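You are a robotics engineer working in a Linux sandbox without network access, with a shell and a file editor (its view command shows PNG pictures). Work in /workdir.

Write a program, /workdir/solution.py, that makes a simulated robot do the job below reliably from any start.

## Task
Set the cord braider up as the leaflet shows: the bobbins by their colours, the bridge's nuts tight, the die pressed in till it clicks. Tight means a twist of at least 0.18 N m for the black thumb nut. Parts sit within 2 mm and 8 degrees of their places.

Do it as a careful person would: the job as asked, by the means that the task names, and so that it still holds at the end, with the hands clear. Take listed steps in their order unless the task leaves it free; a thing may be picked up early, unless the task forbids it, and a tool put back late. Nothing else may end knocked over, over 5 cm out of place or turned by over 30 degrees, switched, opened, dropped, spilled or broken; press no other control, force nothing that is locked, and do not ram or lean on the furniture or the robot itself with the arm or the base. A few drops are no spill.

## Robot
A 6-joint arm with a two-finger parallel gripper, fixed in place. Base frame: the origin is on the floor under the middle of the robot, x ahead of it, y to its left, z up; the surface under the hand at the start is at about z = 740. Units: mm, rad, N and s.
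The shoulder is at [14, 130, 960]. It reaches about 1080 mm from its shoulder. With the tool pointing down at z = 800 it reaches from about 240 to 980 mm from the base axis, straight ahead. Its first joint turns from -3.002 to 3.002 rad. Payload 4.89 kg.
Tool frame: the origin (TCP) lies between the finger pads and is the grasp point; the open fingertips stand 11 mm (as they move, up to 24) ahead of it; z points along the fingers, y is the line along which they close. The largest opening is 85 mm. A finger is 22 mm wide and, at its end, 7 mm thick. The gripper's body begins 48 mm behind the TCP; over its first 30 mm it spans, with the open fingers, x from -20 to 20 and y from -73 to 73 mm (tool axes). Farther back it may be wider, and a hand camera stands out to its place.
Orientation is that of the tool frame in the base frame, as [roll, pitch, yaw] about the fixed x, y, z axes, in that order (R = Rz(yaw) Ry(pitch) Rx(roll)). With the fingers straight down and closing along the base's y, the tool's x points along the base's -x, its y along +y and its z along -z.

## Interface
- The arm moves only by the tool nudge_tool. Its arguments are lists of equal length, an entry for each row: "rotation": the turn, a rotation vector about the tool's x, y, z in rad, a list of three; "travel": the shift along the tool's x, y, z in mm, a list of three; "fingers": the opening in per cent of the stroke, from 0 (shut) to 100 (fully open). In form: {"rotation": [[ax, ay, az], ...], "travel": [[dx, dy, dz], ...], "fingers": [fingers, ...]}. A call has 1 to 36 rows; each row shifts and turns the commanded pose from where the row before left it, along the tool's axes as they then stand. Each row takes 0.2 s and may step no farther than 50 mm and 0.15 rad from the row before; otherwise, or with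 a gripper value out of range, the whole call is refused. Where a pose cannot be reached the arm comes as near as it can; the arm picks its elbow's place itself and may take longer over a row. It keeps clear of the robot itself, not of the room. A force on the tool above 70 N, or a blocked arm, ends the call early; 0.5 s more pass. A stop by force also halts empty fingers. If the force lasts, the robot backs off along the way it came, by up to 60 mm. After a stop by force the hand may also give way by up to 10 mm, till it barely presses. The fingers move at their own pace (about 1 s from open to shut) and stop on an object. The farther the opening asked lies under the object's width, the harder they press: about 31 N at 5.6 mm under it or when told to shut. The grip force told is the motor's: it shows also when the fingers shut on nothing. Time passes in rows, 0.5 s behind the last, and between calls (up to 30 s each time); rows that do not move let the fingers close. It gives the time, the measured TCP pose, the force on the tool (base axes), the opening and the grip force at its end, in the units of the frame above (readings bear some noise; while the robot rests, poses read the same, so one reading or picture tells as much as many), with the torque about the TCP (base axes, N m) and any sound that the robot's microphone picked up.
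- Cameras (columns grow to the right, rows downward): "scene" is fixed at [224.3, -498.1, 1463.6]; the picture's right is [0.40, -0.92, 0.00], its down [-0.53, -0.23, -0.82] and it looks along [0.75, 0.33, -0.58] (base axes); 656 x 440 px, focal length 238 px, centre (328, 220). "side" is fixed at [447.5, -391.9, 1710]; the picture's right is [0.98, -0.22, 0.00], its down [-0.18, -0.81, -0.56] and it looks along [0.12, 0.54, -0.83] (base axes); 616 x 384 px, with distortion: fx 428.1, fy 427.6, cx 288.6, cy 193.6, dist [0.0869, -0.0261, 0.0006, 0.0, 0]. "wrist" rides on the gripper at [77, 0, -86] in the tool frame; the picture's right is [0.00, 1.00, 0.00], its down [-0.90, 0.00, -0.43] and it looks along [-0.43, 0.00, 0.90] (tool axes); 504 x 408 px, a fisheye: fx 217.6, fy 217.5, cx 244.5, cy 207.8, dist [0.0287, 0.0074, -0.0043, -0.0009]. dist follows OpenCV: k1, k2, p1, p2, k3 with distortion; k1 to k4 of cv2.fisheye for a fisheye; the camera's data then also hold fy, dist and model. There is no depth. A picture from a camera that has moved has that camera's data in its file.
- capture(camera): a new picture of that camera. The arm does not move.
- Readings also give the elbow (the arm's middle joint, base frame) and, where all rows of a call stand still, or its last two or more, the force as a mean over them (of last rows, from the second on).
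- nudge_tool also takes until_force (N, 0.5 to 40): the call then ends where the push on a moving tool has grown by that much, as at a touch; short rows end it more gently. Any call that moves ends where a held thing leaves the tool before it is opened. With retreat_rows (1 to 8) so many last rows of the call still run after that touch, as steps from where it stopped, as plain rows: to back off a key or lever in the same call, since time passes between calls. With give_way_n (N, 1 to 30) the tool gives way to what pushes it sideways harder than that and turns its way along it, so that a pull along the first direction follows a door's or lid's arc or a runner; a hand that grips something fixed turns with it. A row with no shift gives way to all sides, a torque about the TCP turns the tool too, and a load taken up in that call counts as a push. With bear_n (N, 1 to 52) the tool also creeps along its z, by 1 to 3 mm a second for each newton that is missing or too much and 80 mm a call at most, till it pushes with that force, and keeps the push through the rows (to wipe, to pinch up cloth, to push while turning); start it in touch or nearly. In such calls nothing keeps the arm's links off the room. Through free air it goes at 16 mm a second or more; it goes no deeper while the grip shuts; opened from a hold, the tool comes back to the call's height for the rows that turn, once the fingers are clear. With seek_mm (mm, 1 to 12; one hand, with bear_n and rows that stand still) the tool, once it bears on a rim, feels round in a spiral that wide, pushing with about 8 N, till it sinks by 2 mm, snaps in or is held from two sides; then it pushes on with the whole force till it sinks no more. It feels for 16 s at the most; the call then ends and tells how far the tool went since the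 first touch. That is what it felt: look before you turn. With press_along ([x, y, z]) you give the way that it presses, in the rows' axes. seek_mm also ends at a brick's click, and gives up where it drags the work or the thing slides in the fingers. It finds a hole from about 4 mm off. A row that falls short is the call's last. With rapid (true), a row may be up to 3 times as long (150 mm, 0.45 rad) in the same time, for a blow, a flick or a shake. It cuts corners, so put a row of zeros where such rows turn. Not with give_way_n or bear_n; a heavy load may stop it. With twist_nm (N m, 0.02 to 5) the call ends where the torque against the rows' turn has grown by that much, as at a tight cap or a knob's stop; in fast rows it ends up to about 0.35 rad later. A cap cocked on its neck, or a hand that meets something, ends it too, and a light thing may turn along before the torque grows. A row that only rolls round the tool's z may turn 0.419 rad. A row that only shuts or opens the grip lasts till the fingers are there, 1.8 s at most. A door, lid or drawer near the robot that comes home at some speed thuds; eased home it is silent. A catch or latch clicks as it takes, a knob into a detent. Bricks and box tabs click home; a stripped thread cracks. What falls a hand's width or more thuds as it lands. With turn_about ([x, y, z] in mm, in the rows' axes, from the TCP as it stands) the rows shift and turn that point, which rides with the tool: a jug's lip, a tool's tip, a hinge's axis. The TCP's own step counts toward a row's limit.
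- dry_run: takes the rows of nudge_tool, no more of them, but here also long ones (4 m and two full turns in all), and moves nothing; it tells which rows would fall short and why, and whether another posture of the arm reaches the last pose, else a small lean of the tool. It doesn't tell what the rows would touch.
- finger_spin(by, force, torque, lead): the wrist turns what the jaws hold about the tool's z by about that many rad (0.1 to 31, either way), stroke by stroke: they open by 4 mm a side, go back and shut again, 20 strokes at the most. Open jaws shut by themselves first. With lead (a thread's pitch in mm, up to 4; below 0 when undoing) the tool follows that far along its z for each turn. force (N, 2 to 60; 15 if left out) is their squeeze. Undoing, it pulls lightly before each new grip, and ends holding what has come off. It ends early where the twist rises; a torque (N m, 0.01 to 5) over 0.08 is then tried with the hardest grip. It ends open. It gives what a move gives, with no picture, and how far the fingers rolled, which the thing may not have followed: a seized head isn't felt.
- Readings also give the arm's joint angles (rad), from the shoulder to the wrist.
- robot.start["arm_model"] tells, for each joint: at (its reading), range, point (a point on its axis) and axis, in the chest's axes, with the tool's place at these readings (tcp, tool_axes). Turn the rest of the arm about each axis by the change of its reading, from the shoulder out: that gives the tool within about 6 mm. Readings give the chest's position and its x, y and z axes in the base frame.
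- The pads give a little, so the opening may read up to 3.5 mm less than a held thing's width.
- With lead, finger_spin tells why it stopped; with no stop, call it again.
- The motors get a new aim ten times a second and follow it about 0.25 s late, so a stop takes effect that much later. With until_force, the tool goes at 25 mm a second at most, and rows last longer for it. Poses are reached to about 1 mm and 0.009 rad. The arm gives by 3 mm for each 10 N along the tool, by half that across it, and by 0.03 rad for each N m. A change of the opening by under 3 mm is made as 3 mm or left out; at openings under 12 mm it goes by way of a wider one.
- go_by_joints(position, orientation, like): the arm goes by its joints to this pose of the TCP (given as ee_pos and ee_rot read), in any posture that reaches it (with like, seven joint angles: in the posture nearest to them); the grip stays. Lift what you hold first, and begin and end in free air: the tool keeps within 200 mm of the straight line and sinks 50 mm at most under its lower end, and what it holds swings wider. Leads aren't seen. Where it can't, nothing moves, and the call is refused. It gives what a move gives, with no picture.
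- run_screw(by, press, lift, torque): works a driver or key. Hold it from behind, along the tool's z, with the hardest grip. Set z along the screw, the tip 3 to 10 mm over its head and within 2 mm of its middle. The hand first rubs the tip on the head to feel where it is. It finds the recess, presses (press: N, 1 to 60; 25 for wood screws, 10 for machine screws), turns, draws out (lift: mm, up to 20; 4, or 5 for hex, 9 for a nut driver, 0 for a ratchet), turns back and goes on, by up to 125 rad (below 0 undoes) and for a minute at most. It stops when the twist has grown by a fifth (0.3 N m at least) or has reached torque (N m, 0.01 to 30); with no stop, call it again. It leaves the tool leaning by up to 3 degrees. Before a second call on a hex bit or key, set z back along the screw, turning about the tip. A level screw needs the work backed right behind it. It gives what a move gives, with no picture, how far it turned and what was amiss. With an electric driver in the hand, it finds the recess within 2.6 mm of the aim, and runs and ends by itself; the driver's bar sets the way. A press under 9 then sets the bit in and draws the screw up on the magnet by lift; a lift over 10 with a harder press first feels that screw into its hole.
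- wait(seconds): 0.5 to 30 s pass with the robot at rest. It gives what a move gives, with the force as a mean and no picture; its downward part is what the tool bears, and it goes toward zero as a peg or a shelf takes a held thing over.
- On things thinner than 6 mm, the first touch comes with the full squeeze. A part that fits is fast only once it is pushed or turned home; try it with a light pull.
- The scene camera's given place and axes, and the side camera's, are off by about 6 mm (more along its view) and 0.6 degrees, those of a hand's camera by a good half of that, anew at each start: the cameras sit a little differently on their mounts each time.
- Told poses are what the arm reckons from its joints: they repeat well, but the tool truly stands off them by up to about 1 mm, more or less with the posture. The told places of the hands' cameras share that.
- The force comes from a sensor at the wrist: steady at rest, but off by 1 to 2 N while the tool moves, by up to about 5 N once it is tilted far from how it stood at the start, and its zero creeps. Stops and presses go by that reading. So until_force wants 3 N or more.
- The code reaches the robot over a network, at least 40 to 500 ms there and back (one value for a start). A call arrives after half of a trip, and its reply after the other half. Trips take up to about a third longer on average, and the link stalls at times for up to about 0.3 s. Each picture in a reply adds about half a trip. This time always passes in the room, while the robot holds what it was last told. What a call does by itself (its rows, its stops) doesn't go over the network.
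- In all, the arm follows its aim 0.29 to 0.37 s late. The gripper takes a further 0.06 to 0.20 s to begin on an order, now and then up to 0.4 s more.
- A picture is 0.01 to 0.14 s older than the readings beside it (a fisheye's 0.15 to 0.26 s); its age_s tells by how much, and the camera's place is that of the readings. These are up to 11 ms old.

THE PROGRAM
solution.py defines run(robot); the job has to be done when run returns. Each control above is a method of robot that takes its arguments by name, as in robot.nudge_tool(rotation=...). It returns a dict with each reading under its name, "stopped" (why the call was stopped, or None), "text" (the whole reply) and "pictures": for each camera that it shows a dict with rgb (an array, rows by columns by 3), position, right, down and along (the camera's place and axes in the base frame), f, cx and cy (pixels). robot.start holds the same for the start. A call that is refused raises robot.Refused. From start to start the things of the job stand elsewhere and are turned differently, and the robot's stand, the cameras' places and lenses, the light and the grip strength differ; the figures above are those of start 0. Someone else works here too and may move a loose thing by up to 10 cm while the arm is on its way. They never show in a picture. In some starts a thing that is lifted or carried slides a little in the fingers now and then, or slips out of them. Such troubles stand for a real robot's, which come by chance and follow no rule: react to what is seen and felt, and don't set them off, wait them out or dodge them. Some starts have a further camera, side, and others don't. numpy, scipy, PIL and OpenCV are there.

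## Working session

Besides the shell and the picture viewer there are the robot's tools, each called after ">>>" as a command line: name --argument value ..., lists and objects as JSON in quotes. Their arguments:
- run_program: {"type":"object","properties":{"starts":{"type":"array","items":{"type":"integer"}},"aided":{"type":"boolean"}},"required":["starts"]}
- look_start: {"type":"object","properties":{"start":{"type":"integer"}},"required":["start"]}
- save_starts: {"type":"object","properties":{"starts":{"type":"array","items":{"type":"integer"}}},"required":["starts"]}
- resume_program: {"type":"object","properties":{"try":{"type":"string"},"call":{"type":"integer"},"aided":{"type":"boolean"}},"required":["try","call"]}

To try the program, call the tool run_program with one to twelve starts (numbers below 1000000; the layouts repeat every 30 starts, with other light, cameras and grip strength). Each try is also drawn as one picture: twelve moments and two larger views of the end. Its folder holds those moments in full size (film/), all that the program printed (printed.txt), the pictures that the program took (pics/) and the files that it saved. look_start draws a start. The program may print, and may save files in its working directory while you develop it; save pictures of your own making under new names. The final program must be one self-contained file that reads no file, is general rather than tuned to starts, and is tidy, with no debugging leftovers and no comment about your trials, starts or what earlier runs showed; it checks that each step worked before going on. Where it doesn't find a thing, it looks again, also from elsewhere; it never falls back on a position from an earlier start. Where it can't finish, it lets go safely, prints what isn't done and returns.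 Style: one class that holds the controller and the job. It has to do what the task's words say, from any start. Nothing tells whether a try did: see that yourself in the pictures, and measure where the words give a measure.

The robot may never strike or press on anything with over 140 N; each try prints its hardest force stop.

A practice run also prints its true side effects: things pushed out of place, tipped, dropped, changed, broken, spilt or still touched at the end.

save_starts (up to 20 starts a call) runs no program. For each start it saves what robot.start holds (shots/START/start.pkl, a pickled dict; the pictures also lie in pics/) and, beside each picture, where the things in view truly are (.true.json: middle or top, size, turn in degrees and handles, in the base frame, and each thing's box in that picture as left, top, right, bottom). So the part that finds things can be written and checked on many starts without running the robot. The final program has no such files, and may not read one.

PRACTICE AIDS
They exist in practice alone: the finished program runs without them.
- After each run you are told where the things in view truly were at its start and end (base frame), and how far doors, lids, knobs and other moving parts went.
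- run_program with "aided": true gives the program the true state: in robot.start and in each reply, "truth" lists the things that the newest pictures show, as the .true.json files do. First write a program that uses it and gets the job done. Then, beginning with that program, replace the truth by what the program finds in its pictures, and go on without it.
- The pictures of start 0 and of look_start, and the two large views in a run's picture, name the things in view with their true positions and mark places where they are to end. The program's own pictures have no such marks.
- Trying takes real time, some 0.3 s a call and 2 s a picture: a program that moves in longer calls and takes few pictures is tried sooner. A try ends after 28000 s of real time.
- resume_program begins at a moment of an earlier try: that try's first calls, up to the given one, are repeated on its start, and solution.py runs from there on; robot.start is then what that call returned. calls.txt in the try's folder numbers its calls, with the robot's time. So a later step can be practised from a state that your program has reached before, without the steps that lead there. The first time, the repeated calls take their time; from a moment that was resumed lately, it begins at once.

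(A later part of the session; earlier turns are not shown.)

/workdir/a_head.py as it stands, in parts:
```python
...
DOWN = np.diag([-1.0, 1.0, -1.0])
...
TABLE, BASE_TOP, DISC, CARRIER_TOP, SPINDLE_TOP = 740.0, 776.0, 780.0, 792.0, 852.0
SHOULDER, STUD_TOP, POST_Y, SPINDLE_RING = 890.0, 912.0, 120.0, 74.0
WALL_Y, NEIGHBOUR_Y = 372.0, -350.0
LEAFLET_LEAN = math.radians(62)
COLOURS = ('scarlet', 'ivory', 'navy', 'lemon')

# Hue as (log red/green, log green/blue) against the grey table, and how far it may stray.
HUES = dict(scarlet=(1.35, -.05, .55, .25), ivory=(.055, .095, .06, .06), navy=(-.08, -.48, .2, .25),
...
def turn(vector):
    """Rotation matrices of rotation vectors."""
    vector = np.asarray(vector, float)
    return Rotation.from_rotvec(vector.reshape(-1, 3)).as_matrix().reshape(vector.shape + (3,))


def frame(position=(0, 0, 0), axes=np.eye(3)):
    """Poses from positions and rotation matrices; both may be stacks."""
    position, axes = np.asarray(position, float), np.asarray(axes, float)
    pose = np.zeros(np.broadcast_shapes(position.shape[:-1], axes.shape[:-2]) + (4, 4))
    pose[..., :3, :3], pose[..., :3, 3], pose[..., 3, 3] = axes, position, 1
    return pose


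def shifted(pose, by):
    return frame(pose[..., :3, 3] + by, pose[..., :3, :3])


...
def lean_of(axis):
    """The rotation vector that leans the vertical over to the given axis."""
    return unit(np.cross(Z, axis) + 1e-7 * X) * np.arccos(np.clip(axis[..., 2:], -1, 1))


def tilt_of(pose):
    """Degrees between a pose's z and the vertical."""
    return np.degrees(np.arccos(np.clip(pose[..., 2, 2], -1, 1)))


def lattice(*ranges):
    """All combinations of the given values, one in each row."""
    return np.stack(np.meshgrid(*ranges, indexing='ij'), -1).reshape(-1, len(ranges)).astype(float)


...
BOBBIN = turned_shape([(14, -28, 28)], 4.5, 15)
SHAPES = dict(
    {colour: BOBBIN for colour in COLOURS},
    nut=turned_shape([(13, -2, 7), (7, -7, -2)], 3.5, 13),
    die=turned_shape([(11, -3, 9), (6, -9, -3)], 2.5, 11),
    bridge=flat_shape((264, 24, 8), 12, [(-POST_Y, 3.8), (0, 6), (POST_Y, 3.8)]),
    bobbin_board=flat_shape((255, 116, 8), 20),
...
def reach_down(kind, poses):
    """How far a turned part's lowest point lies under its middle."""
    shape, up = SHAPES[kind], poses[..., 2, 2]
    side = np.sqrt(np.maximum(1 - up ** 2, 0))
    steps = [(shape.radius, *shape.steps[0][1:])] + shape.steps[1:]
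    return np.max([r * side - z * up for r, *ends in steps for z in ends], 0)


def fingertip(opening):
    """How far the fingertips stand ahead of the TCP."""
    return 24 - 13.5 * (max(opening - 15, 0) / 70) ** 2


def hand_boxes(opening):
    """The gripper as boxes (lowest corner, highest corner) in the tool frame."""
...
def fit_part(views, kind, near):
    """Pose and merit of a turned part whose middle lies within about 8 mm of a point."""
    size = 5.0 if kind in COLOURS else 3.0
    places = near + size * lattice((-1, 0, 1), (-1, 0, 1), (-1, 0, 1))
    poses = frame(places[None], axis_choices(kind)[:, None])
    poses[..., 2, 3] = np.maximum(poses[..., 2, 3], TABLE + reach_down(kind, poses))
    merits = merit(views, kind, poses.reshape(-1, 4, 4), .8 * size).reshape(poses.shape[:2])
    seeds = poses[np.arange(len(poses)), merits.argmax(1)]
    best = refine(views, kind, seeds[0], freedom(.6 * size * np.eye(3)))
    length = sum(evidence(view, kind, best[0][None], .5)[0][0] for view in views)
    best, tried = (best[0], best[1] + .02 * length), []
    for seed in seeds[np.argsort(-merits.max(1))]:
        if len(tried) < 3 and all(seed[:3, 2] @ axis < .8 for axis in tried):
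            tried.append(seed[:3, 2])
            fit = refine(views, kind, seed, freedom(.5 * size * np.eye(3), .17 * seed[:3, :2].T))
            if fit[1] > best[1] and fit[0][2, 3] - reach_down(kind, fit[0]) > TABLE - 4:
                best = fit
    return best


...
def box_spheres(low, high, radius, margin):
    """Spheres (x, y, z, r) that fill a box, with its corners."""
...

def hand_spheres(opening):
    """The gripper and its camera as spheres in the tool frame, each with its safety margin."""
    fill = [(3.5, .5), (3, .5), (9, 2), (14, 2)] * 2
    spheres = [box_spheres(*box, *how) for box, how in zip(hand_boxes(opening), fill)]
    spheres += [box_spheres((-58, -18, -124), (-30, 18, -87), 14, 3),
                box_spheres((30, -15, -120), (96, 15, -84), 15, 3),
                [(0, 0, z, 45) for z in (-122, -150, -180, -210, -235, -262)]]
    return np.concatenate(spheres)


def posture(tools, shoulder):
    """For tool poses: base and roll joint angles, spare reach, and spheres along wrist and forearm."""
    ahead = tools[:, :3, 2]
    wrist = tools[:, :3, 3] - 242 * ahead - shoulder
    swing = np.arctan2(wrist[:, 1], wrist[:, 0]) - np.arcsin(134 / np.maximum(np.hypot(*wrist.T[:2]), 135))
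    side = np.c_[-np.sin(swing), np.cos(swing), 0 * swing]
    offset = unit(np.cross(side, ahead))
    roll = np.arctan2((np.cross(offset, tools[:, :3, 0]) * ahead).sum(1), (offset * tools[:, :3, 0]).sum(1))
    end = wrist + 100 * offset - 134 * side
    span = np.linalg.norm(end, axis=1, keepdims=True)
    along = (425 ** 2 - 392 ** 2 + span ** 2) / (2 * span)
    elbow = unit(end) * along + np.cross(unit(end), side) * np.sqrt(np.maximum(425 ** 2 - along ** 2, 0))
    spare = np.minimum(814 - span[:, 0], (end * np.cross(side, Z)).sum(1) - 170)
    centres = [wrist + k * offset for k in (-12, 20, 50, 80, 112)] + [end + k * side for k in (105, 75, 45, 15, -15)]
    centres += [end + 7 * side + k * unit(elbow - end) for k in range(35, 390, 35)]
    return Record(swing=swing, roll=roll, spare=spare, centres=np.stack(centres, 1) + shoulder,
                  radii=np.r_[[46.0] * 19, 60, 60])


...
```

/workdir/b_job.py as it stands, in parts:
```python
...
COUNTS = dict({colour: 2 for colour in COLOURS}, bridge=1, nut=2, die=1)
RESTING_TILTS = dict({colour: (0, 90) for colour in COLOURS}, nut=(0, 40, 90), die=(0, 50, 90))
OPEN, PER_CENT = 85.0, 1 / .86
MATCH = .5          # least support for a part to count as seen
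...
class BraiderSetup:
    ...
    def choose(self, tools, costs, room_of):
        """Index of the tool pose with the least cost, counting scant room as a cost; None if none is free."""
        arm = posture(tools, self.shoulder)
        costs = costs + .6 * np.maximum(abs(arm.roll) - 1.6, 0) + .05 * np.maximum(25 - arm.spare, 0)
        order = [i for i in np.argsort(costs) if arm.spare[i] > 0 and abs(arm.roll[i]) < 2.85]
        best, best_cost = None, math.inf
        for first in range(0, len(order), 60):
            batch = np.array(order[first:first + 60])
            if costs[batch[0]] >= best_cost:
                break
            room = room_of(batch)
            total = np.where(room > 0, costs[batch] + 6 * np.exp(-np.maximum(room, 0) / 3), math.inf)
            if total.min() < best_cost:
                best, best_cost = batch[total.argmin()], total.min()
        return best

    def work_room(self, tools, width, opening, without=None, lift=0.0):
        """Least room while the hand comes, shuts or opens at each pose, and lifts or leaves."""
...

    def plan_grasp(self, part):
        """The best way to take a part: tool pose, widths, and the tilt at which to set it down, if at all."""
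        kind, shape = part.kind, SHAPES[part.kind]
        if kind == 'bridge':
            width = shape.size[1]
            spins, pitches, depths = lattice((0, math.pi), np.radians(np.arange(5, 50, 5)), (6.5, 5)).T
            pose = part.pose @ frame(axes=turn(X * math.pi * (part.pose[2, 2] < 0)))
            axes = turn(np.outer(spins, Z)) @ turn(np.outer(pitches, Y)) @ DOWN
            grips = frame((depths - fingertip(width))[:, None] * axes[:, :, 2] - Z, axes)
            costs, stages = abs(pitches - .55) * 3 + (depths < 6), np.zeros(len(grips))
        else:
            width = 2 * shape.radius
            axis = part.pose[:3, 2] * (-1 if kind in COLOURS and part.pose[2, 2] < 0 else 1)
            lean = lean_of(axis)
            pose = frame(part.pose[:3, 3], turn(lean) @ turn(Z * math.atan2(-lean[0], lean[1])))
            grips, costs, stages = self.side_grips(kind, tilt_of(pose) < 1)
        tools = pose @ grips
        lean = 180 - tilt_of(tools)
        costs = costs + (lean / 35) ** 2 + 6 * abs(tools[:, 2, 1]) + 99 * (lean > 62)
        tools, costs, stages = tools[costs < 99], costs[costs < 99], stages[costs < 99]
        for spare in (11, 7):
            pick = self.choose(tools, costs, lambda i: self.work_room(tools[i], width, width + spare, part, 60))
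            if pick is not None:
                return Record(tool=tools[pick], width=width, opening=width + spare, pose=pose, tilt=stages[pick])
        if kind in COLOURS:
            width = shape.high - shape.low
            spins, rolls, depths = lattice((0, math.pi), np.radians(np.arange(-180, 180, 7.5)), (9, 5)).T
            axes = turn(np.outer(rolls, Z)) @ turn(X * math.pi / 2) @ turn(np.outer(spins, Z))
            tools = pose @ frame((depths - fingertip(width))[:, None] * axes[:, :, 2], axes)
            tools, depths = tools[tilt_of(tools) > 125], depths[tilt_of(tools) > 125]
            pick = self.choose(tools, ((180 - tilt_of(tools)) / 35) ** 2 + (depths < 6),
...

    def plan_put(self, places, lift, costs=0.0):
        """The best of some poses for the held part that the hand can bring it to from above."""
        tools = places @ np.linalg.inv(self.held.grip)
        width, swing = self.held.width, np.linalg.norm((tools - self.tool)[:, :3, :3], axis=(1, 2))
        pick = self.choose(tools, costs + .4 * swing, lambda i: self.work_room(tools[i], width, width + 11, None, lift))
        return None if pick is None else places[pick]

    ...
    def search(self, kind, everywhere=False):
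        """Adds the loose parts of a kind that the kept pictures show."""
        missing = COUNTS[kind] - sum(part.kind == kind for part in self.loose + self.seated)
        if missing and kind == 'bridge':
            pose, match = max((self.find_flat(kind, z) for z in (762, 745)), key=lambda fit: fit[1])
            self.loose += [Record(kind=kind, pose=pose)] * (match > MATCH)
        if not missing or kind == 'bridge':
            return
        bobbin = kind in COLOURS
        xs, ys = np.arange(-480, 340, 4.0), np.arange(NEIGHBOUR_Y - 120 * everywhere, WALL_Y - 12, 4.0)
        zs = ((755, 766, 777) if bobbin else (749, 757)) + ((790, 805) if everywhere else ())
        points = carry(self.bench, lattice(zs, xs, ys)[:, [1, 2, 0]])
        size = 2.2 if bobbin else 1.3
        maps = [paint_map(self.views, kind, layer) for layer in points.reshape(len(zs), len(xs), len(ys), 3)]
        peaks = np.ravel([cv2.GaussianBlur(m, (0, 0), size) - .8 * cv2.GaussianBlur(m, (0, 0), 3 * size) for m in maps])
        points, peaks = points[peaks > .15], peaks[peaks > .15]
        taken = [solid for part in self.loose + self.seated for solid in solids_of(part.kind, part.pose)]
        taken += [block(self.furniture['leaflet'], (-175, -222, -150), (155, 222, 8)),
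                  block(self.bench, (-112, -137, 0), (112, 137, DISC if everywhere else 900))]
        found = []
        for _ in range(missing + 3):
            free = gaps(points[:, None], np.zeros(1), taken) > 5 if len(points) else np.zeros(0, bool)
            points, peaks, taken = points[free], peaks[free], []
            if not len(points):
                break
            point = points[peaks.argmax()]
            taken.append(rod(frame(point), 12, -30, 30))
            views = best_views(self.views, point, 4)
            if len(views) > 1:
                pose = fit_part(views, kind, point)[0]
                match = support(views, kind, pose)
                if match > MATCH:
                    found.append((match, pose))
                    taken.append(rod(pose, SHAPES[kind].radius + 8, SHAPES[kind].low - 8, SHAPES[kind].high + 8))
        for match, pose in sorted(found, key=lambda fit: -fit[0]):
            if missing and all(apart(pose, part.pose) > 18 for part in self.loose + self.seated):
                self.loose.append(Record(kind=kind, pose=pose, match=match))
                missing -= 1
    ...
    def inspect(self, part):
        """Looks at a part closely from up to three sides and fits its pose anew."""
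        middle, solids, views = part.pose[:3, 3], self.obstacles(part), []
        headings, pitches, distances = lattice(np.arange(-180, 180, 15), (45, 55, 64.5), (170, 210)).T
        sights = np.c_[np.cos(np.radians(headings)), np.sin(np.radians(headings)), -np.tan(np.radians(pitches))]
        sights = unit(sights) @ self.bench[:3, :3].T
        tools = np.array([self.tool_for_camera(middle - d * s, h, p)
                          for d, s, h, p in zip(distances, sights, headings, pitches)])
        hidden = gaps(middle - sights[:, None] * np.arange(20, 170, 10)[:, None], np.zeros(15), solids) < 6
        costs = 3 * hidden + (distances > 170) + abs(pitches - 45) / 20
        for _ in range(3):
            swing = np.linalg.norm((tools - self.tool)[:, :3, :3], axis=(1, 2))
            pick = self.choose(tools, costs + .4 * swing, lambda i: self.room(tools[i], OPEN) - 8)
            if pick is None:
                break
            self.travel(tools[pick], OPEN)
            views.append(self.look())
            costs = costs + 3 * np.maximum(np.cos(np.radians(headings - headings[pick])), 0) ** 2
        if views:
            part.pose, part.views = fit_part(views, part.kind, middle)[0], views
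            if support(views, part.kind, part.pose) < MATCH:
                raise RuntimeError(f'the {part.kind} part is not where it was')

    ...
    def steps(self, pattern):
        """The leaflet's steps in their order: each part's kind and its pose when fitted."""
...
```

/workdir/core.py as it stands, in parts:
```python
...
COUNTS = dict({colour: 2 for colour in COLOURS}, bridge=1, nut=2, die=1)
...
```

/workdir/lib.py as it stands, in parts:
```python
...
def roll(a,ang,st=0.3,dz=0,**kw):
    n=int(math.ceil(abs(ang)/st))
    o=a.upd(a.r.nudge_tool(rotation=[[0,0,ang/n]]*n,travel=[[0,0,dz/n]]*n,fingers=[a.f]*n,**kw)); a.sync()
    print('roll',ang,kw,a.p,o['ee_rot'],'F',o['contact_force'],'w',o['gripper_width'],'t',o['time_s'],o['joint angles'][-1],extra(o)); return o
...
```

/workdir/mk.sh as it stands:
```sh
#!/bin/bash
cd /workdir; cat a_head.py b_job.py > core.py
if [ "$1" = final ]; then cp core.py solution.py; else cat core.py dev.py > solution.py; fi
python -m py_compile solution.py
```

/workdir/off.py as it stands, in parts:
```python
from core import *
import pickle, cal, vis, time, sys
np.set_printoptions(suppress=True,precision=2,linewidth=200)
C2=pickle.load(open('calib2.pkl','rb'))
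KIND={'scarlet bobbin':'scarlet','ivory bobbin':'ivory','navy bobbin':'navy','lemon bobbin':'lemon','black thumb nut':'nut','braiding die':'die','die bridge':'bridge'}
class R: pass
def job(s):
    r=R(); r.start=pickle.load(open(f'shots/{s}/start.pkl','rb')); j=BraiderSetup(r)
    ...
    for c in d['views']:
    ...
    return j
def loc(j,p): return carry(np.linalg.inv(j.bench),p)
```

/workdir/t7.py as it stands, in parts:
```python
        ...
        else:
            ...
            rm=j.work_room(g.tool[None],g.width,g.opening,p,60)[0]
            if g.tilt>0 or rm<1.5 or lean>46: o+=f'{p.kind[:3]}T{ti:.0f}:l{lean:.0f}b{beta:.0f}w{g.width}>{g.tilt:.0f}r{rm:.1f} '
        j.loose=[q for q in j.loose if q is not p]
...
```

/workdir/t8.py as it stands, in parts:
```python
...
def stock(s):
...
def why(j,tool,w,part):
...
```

```bash
cd /workdir && python - <<'E'
s=open('a_head.py').read()
old=s[s.index("def hand_spheres("):s.index("def posture(")]
new='''def hand_spheres(opening):
    """The gripper and its camera as spheres in the tool frame, each with its safety margin."""
    tip, pad = fingertip(opening), opening / 2
    inner, outer = np.array([0, pad + 7.7, tip - 44.5]), np.array([0, pad + 25.7, tip - 51])
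    swing = math.asin(37 / 57.5) - math.asin((pad - 5.5) / 57.5) - .12
    pivot = np.array([0, 30.6, -84])
    knuckle = pivot + 31.7 * np.array([0, math.cos(swing), math.sin(swing)])
    links = [((0, 13.2, -78), inner, 20), (inner, outer, 14), (outer, knuckle, 14), (knuckle, pivot, 14)]
    half = np.concatenate(
        [box_spheres(*box, 3.5, .5) for box in hand_boxes(opening)[:2]]
        + [np.c_[np.linspace(a, b, 7) + x * X, np.full(7, 9.0)] for a, b, width in links
           for x in np.linspace(6 - width, width - 6, width // 5)])
    return np.concatenate([half, half * (1, -1, 1, 1), box_spheres((-20, -30, -85), (20, 30, -50), 14, 1),
                           box_spheres((-58, -18, -124), (-30, 18, -87), 14, 3),
                           box_spheres((30, -15, -120), (96, 15, -84), 15, 3),
                           [(0, 0, z, 45) for z in (-115, -135, -160, -185, -210, -235, -262)]])


'''
s=s.replace(old,new)
s=s.replace('''                best = fit
    return best
''','''                best = fit
    return shifted(best[0], Z * max(TABLE + reach_down(kind, best[0]) - best[0][2, 3], 0))
''').replace('"""Pose and merit of a turned part','"""Pose of a turned part')
open('a_head.py','w').write(s)

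s=open('b_job.py').read()
s=s.replace("pose = fit_part(views, kind, point)[0]","pose = fit_part(views, kind, point)").replace("fit_part(views, part.kind, middle)[0], views","fit_part(views, part.kind, middle), views")
s=s.replace("""            if not len(points):
                break
""","""            if not len(points) or sum(match > MATCH + .12 for match, _ in found) >= missing:
                break
""")
old=s[s.index("    def plan_grasp("):s.index("    def plan_put(")]
new='''    def plan_grasp(self, part):
        """The best way to take a part: tool pose, widths, and the least tilt at which it can be set down."""
        kind, shape = part.kind, SHAPES[part.kind]
        if kind == 'bridge':
            pose = part.pose @ frame(axes=turn(X * math.pi * (part.pose[2, 2] < 0)))
            families = [(bridge_grips, (), 11), (bridge_grips, (), 7)]
        else:
            lean = lean_of(part.pose[:3, 2] * (-1 if kind in COLOURS and part.pose[2, 2] < 0 else 1))
            pose = frame(part.pose[:3, 3], turn(lean) @ turn(Z * math.atan2(-lean[0], lean[1])))
            families = [(side_grips, (kind, 7.5), 11), (side_grips, (kind, 2.5), 7)]
            families += [(end_grips, (), 11)] * (kind in COLOURS)
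        for family, arguments, spare in families:
            grips, costs, tilts, width = family(*arguments)
            tools = pose @ grips
            lean = 180 - tilt_of(tools)
            costs = costs + (lean / 35) ** 2 + 6 * abs(tools[:, 2, 1]) + np.where(lean > 65, math.inf, 0)
            pick = self.choose(tools, costs, lambda i: self.work_room(tools[i], width, width + spare, part, 50))
            if pick is not None:
                return Record(part=part, pose=pose, tool=tools[pick], width=width, opening=width + spare,
                              tilt=tilts[pick])
        return None

'''
s=s.replace(old,new)
s=s.replace("""        order = [i for i in np.argsort(costs) if arm.spare[i] > 0 and abs(arm.roll[i]) < 2.85]
""","""        order = np.argsort(costs)
        order = order[((arm.spare > 0) & (abs(arm.roll) < 2.9) & np.isfinite(costs))[order]]
""").replace("batch = np.array(order[first:first + 60])","batch = order[first:first + 60]")
s=s.replace("""            self.loose += [Record(kind=kind, pose=pose)] * (match > MATCH)
""","""            pose[2, 3] = BRIDGE_REST if abs(pose[2, 3] - BRIDGE_REST) < 4 else max(pose[2, 3], TABLE + 4)
            self.loose += [Record(kind=kind, pose=pose)] * (match > MATCH)
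""").replace("for z in (762, 745))","for z in (BRIDGE_REST, TABLE + 6))")
open('b_job.py','w').write(s)
s=open('a_head.py').read()
s=s.replace("WALL_Y, NEIGHBOUR_Y = 372.0, -350.0","WALL_Y, NEIGHBOUR_Y, BRIDGE_REST = 372.0, -350.0, 762.0")
s=s.replace("COLOURS = ('scarlet', 'ivory', 'navy', 'lemon')\n","COLOURS = ('scarlet', 'ivory', 'navy', 'lemon')\nRESTING_TILTS = dict({colour: (0, 90) for colour in COLOURS}, nut=(0, 40, 90), die=(0, 50, 90))\n")
s+='''

# Each family of grips gives: tool poses in the part's frame, their costs, the least tilt in degrees
# at which each can set the part down on the table, and the width between the fingers.

def side_grips(kind, step):
    """Grips across a turned part's axis."""
    shape, bobbin = SHAPES[kind], kind in COLOURS
    holds = ([(14, 10, 0), (14, 5, 1), (0, 10, 1.5), (0, 5, 2.5), (22, 6, 3)] if bobbin else
             [(sum(shape.steps[0][1:]) / 2, depth, cost) for depth, cost in ((6, 0), (4, 1), (2.5, 2), (1, 4))])
    spins, pitches, which = lattice(np.arange(0, 360, 2 * step), np.arange(-180, 180, step), range(len(holds))).T
    heights, depths, costs = np.array(holds)[which.astype(int)].T
    axes = turn(np.outer(np.radians(spins), Z)) @ turn(np.outer(np.radians(pitches), Y)) @ DOWN
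    ends = np.where(bobbin & (abs(pitches) > 90), -1, 1)
    grips = frame(np.outer(ends * heights, Z) + (depths - fingertip(2 * shape.radius))[:, None] * axes[:, :, 2], axes)
    pitches, tilts = np.where(ends < 0, 180 - abs(pitches), abs(pitches)), np.full(len(grips), math.inf)
    for tilt in RESTING_TILTS[kind][::-1]:
        lean, rest = np.radians(abs(pitches - tilt)), frame(axes=turn(Y * math.radians(tilt)))
        corner = reach_down(kind, rest) + heights * rest[2, 2] - depths * np.cos(lean) - 11 * np.sin(lean)
        tilts[(lean < math.radians(66 if bobbin else 53)) & (corner > 1.2)] = tilt
    return grips, costs + tilts / 5 + 10 * (tilts > 0) + (pitches / 35) ** 2, tilts, 2 * shape.radius


def end_grips():
    """Grips on a lying bobbin's two ends."""
    width = BOBBIN.high - BOBBIN.low
    spins, rolls, depths = lattice((0, math.pi), np.radians(np.arange(-180, 180, 5)), (9, 5)).T
    axes = turn(np.outer(rolls, Z)) @ turn(X * math.pi / 2) @ turn(np.outer(spins, Z))
    return frame((depths - fingertip(width))[:, None] * axes[:, :, 2], axes), 1.0 * (depths < 6), 90 + 0 * spins, width


def bridge_grips():
    """Grips across the bridge's middle, best leaning so that the camera sees one end."""
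    width = SHAPES['bridge'].size[1]
    spins, pitches, depths = lattice((0, math.pi), np.radians(np.arange(-45, 46, 2.5)), (6.5, 5, 3.5)).T
    axes = turn(np.outer(spins, Z)) @ turn(np.outer(pitches, Y)) @ DOWN
    grips = frame((depths - fingertip(width))[:, None] * axes[:, :, 2] - Z, axes)
    return grips, 5 * abs(pitches - .5) + (6.5 - depths) / 1.5, 0 * spins, width
'''
open('a_head.py','w').write(s)
s=open('b_job.py').read()
s=s.replace("RESTING_TILTS = dict({colour: (0, 90) for colour in COLOURS}, nut=(0, 40, 90), die=(0, 50, 90))\n","")
open('b_job.py','w').write(s)
s=open('t7.py').read()
s=s.replace("or rm<1.5 or lean>46","or rm<1 or lean>46 or p.kind=='bridge' and abs(lean-30)>6")
open('t7.py','w').write(s)
E
./mk.sh; export OMP_NUM_THREADS=1; (python t7.py $(seq 0 14) > o1.txt 2>&1 &  python t7.py $(seq 15 29) > o2.txt 2>&1; wait); cat o1.txt o2.txt | grep -v 's  [0-9]s$'
```

```text
0 5s briT0:l17b17w24>0r3.0  1s
1 5s navT89:l23b112w30>90r5.8 briT0:l12b13w24>0r3.8  1s
2 5s briT0:l15b15w24>0r3.4  1s
3 5s navT88:l50b38w30>0r4.3 briT0:l15b15w24>0r3.4  1s
5 5s briT0:l8b8w24>0r4.6  1s
6 5s briT0:l8b8w24>0r4.6 [BAD die e2 T71/90]  1s
7 5s briT0:l15b15w24>0r3.4  1s
8 5s briT0:l5b5w24>0r5.1  1s
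9 5s briT0:l15b15w24>0r3.4  1s
10 5s N=11 briT0:l8b8w24>0r4.6  1s
11 5s briT0:l8b8w24>0r4.6  1s
12 5s scaT87:l18b105w30>90r1.1 briT0:l15b15w24>0r3.4  1s
13 5s briT0:l8b8w24>0r4.6  1s
14 5s briT0:l15b15w24>0r3.4  1s
15 6s briT0:l8b8w24>0r4.6  1s
16 5s lemT87:l18b105w30>90r4.6 briT0:l8b8w24>0r4.6  1s
17 5s briT0:l15b15w24>0r3.4  1s
18 5s dieT78:l3b75w22>50r4.8  1s
19 6s scaT88:l21b68w30>90r5.1 lemT62:l60b120w30>0r6.2 briT0:l15b15w24>0r3.4  1s
20 5s briT0:l15b15w24>0r3.4  1s
21 5s [BAD ivory e5 T17/10] briT0:l15b15w24>0r3.4  1s
22 5s NONE:navy[130 352 768]T0 briT0:l20b20w24>0r2.6  1s
23 5s briT0:l18b18w24>0r3.0 [BAD nut e5 T139/40] nutT139:l27b112w26>90r0.4  1s
24 5s briT0:l15b15w24>0r3.4  1s
25 5s briT0:l20b20w24>0r2.6  1s
26 5s briT0:l18b18w24>0r3.0  1s
27 6s ivoT89:l17b98w30>90r2.7 navT89:l21b68w30>90r7.2 briT0:l15b15w24>0r3.4  1s
28 5s NONE:scarlet[171 304 768]T0 briT0:l15b15w24>0r3.4 [BAD nut e2 T0/15]  1s
29 5s briT0:l0b0w24>0r6.0  1s
```

```bash
cd /workdir && sed -i 's/5 \* abs(pitches - .5)/5 * abs(pitches - .3)/' a_head.py && ./mk.sh && cat > t9.py <<'E'
from t8 import *
j=stock(10); print([(p.kind,loc(j,p.pose[:3,3]).round().astype(int).tolist(),round(getattr(p,'match',0),2)) for p in j.loose if p.kind in('ivory','navy','nut','die')], [p.kind for p in j.loose])
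for s,k,at,only in ((22,'navy',(130,352),0),(22,'navy',(130,352),1),(28,'scarlet',(171,304),1),(28,'navy',(233,189),0)):
    j=stock(s); p=min([p for p in j.loose if p.kind==k],key=lambda p:np.linalg.norm(loc(j,p.pose[:3,3])[:2]-at))
    order=list(COUNTS); j.loose=[q for q in j.loose if order.index(q.kind)>=order.index(k)] if not only else [p]
    rng=np.random.default_rng(0)
    for roll in (0,10,20,30):
        n=60000; sp=rng.uniform(0,6.283,n); pi=rng.uniform(-1.1,1.1,n); ro=np.radians(rng.uniform(-roll,roll,n)); h=rng.uniform(5,22,n)
        ax=turn(np.outer(sp,Z))@turn(np.outer(ro,X))@turn(np.outer(pi,Y))@DOWN
        tools=frame(p.pose[:3,3]+np.outer(h,Z)+(6-23.4)*ax[:,:,2],ax); arm=posture(tools,j.shoulder); ok=(arm.spare>0)&(abs(arm.roll)<2.95); tools=tools[ok]
        r=np.concatenate([j.work_room(tools[i:i+100],30,37,p,50) for i in range(0,len(tools),100)]); t=tools[r.argmax()]
        print(s,k,roll,len(tools),(r>0).sum(),r.max().round(1),j.bench[:3,:3].T@t[:3,2],t[2,1].round(2),why(j,t,37,p))
E
python t9.py
```

```text
[('ivory', [-235, 231, 768], 0.84), ('ivory', [117, 156, 768], 0.74), ('navy', [96, 338, 772], 0.79), ('nut', [-198, -273, 751], 0.83), ('nut', [-101, -271, 753], 0.81), ('die', [127, -306, 750], 0.79)] ['scarlet', 'scarlet', 'ivory', 'ivory', 'navy', 'lemon', 'lemon', 'bridge', 'nut', 'nut', 'die']
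22 navy 0 7711 0 -0.0 [ 0.2   0.56 -0.8 ] 0.0 -0.8 hand[-11.  26.  23.   0.] vs [-300.  636. 1250.] spare5 roll-0.90
22 navy 10 7969 6 1.6 [ 0.25  0.47 -0.84] -0.17 1.6 hand[-11.  26.  23.   0.] vs [-300.  636. 1250.] spare7 roll-1.06
22 navy 20 8488 35 6.5 [ 0.27  0.45 -0.85] -0.3 6.8 hand[-11.  26.  23.   0.] vs [-300.  636. 1250.] spare9 roll-1.31
22 navy 30 9790 38 6.3 [ 0.26  0.42 -0.87] -0.3 6.5 hand[-11. -26.  23.   0.] vs [-300.  636. 1250.] spare5 roll-1.32
22 navy 0 7711 0 -0.0 [ 0.2   0.56 -0.8 ] 0.0 -0.8 hand[-11.  26.  23.   0.] vs [-300.  636. 1250.] spare5 roll-0.90
22 navy 10 7969 6 1.6 [ 0.25  0.47 -0.84] -0.17 1.6 hand[-11.  26.  23.   0.] vs [-300.  636. 1250.] spare7 roll-1.06
22 navy 20 8488 35 6.5 [ 0.27  0.45 -0.85] -0.3 6.8 hand[-11.  26.  23.   0.] vs [-300.  636. 1250.] spare9 roll-1.31
22 navy 30 9790 38 6.3 [ 0.26  0.42 -0.87] -0.3 6.5 hand[-11. -26.  23.   0.] vs [-300.  636. 1250.] spare5 roll-1.32
28 scarlet 0 4539 0 -0.1 [ 0.43  0.31 -0.85] 0.0 -0.1 arm7 vs [  0. 120. 456.] spare1 roll-0.28
28 scarlet 10 4616 0 -1.6 [ 0.49  0.22 -0.84] 0.15 -1.6 arm8 vs [  0. 120. 456.] spare2 roll2.77
28 scarlet 20 4923 0 -0.1 [ 0.43  0.32 -0.84] -0.3 -0.1 arm7 vs [  0. 120. 456.] spare2 roll-2.84
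28 scarlet 30 5770 0 -0.2 [ 0.42  0.32 -0.85] -0.44 -0.2 arm7 vs [  0. 120. 456.] spare1 roll-1.28
28 navy 0 3286 43 4.3 [ 0.48  0.4  -0.78] 0.0 4.3 hand[  8. -60. -73.   9.] vs [ 277. -125.  852.] spare2 roll-0.46
28 navy 10 3392 33 6.1 [ 0.49  0.42 -0.77] 0.16 6.1 arm4 vs [  0. 120. 456.] spare4 roll2.44
28 navy 20 3702 34 9.5 [ 0.48  0.43 -0.76] 0.29 10.8 arm4 vs [  0. 120. 456.] spare3 roll2.19
28 navy 30 4341 42 10.5 [ 0.46  0.43 -0.78] -0.32 10.5 arm4 vs [  0. 120. 456.] spare0 roll-1.02
```

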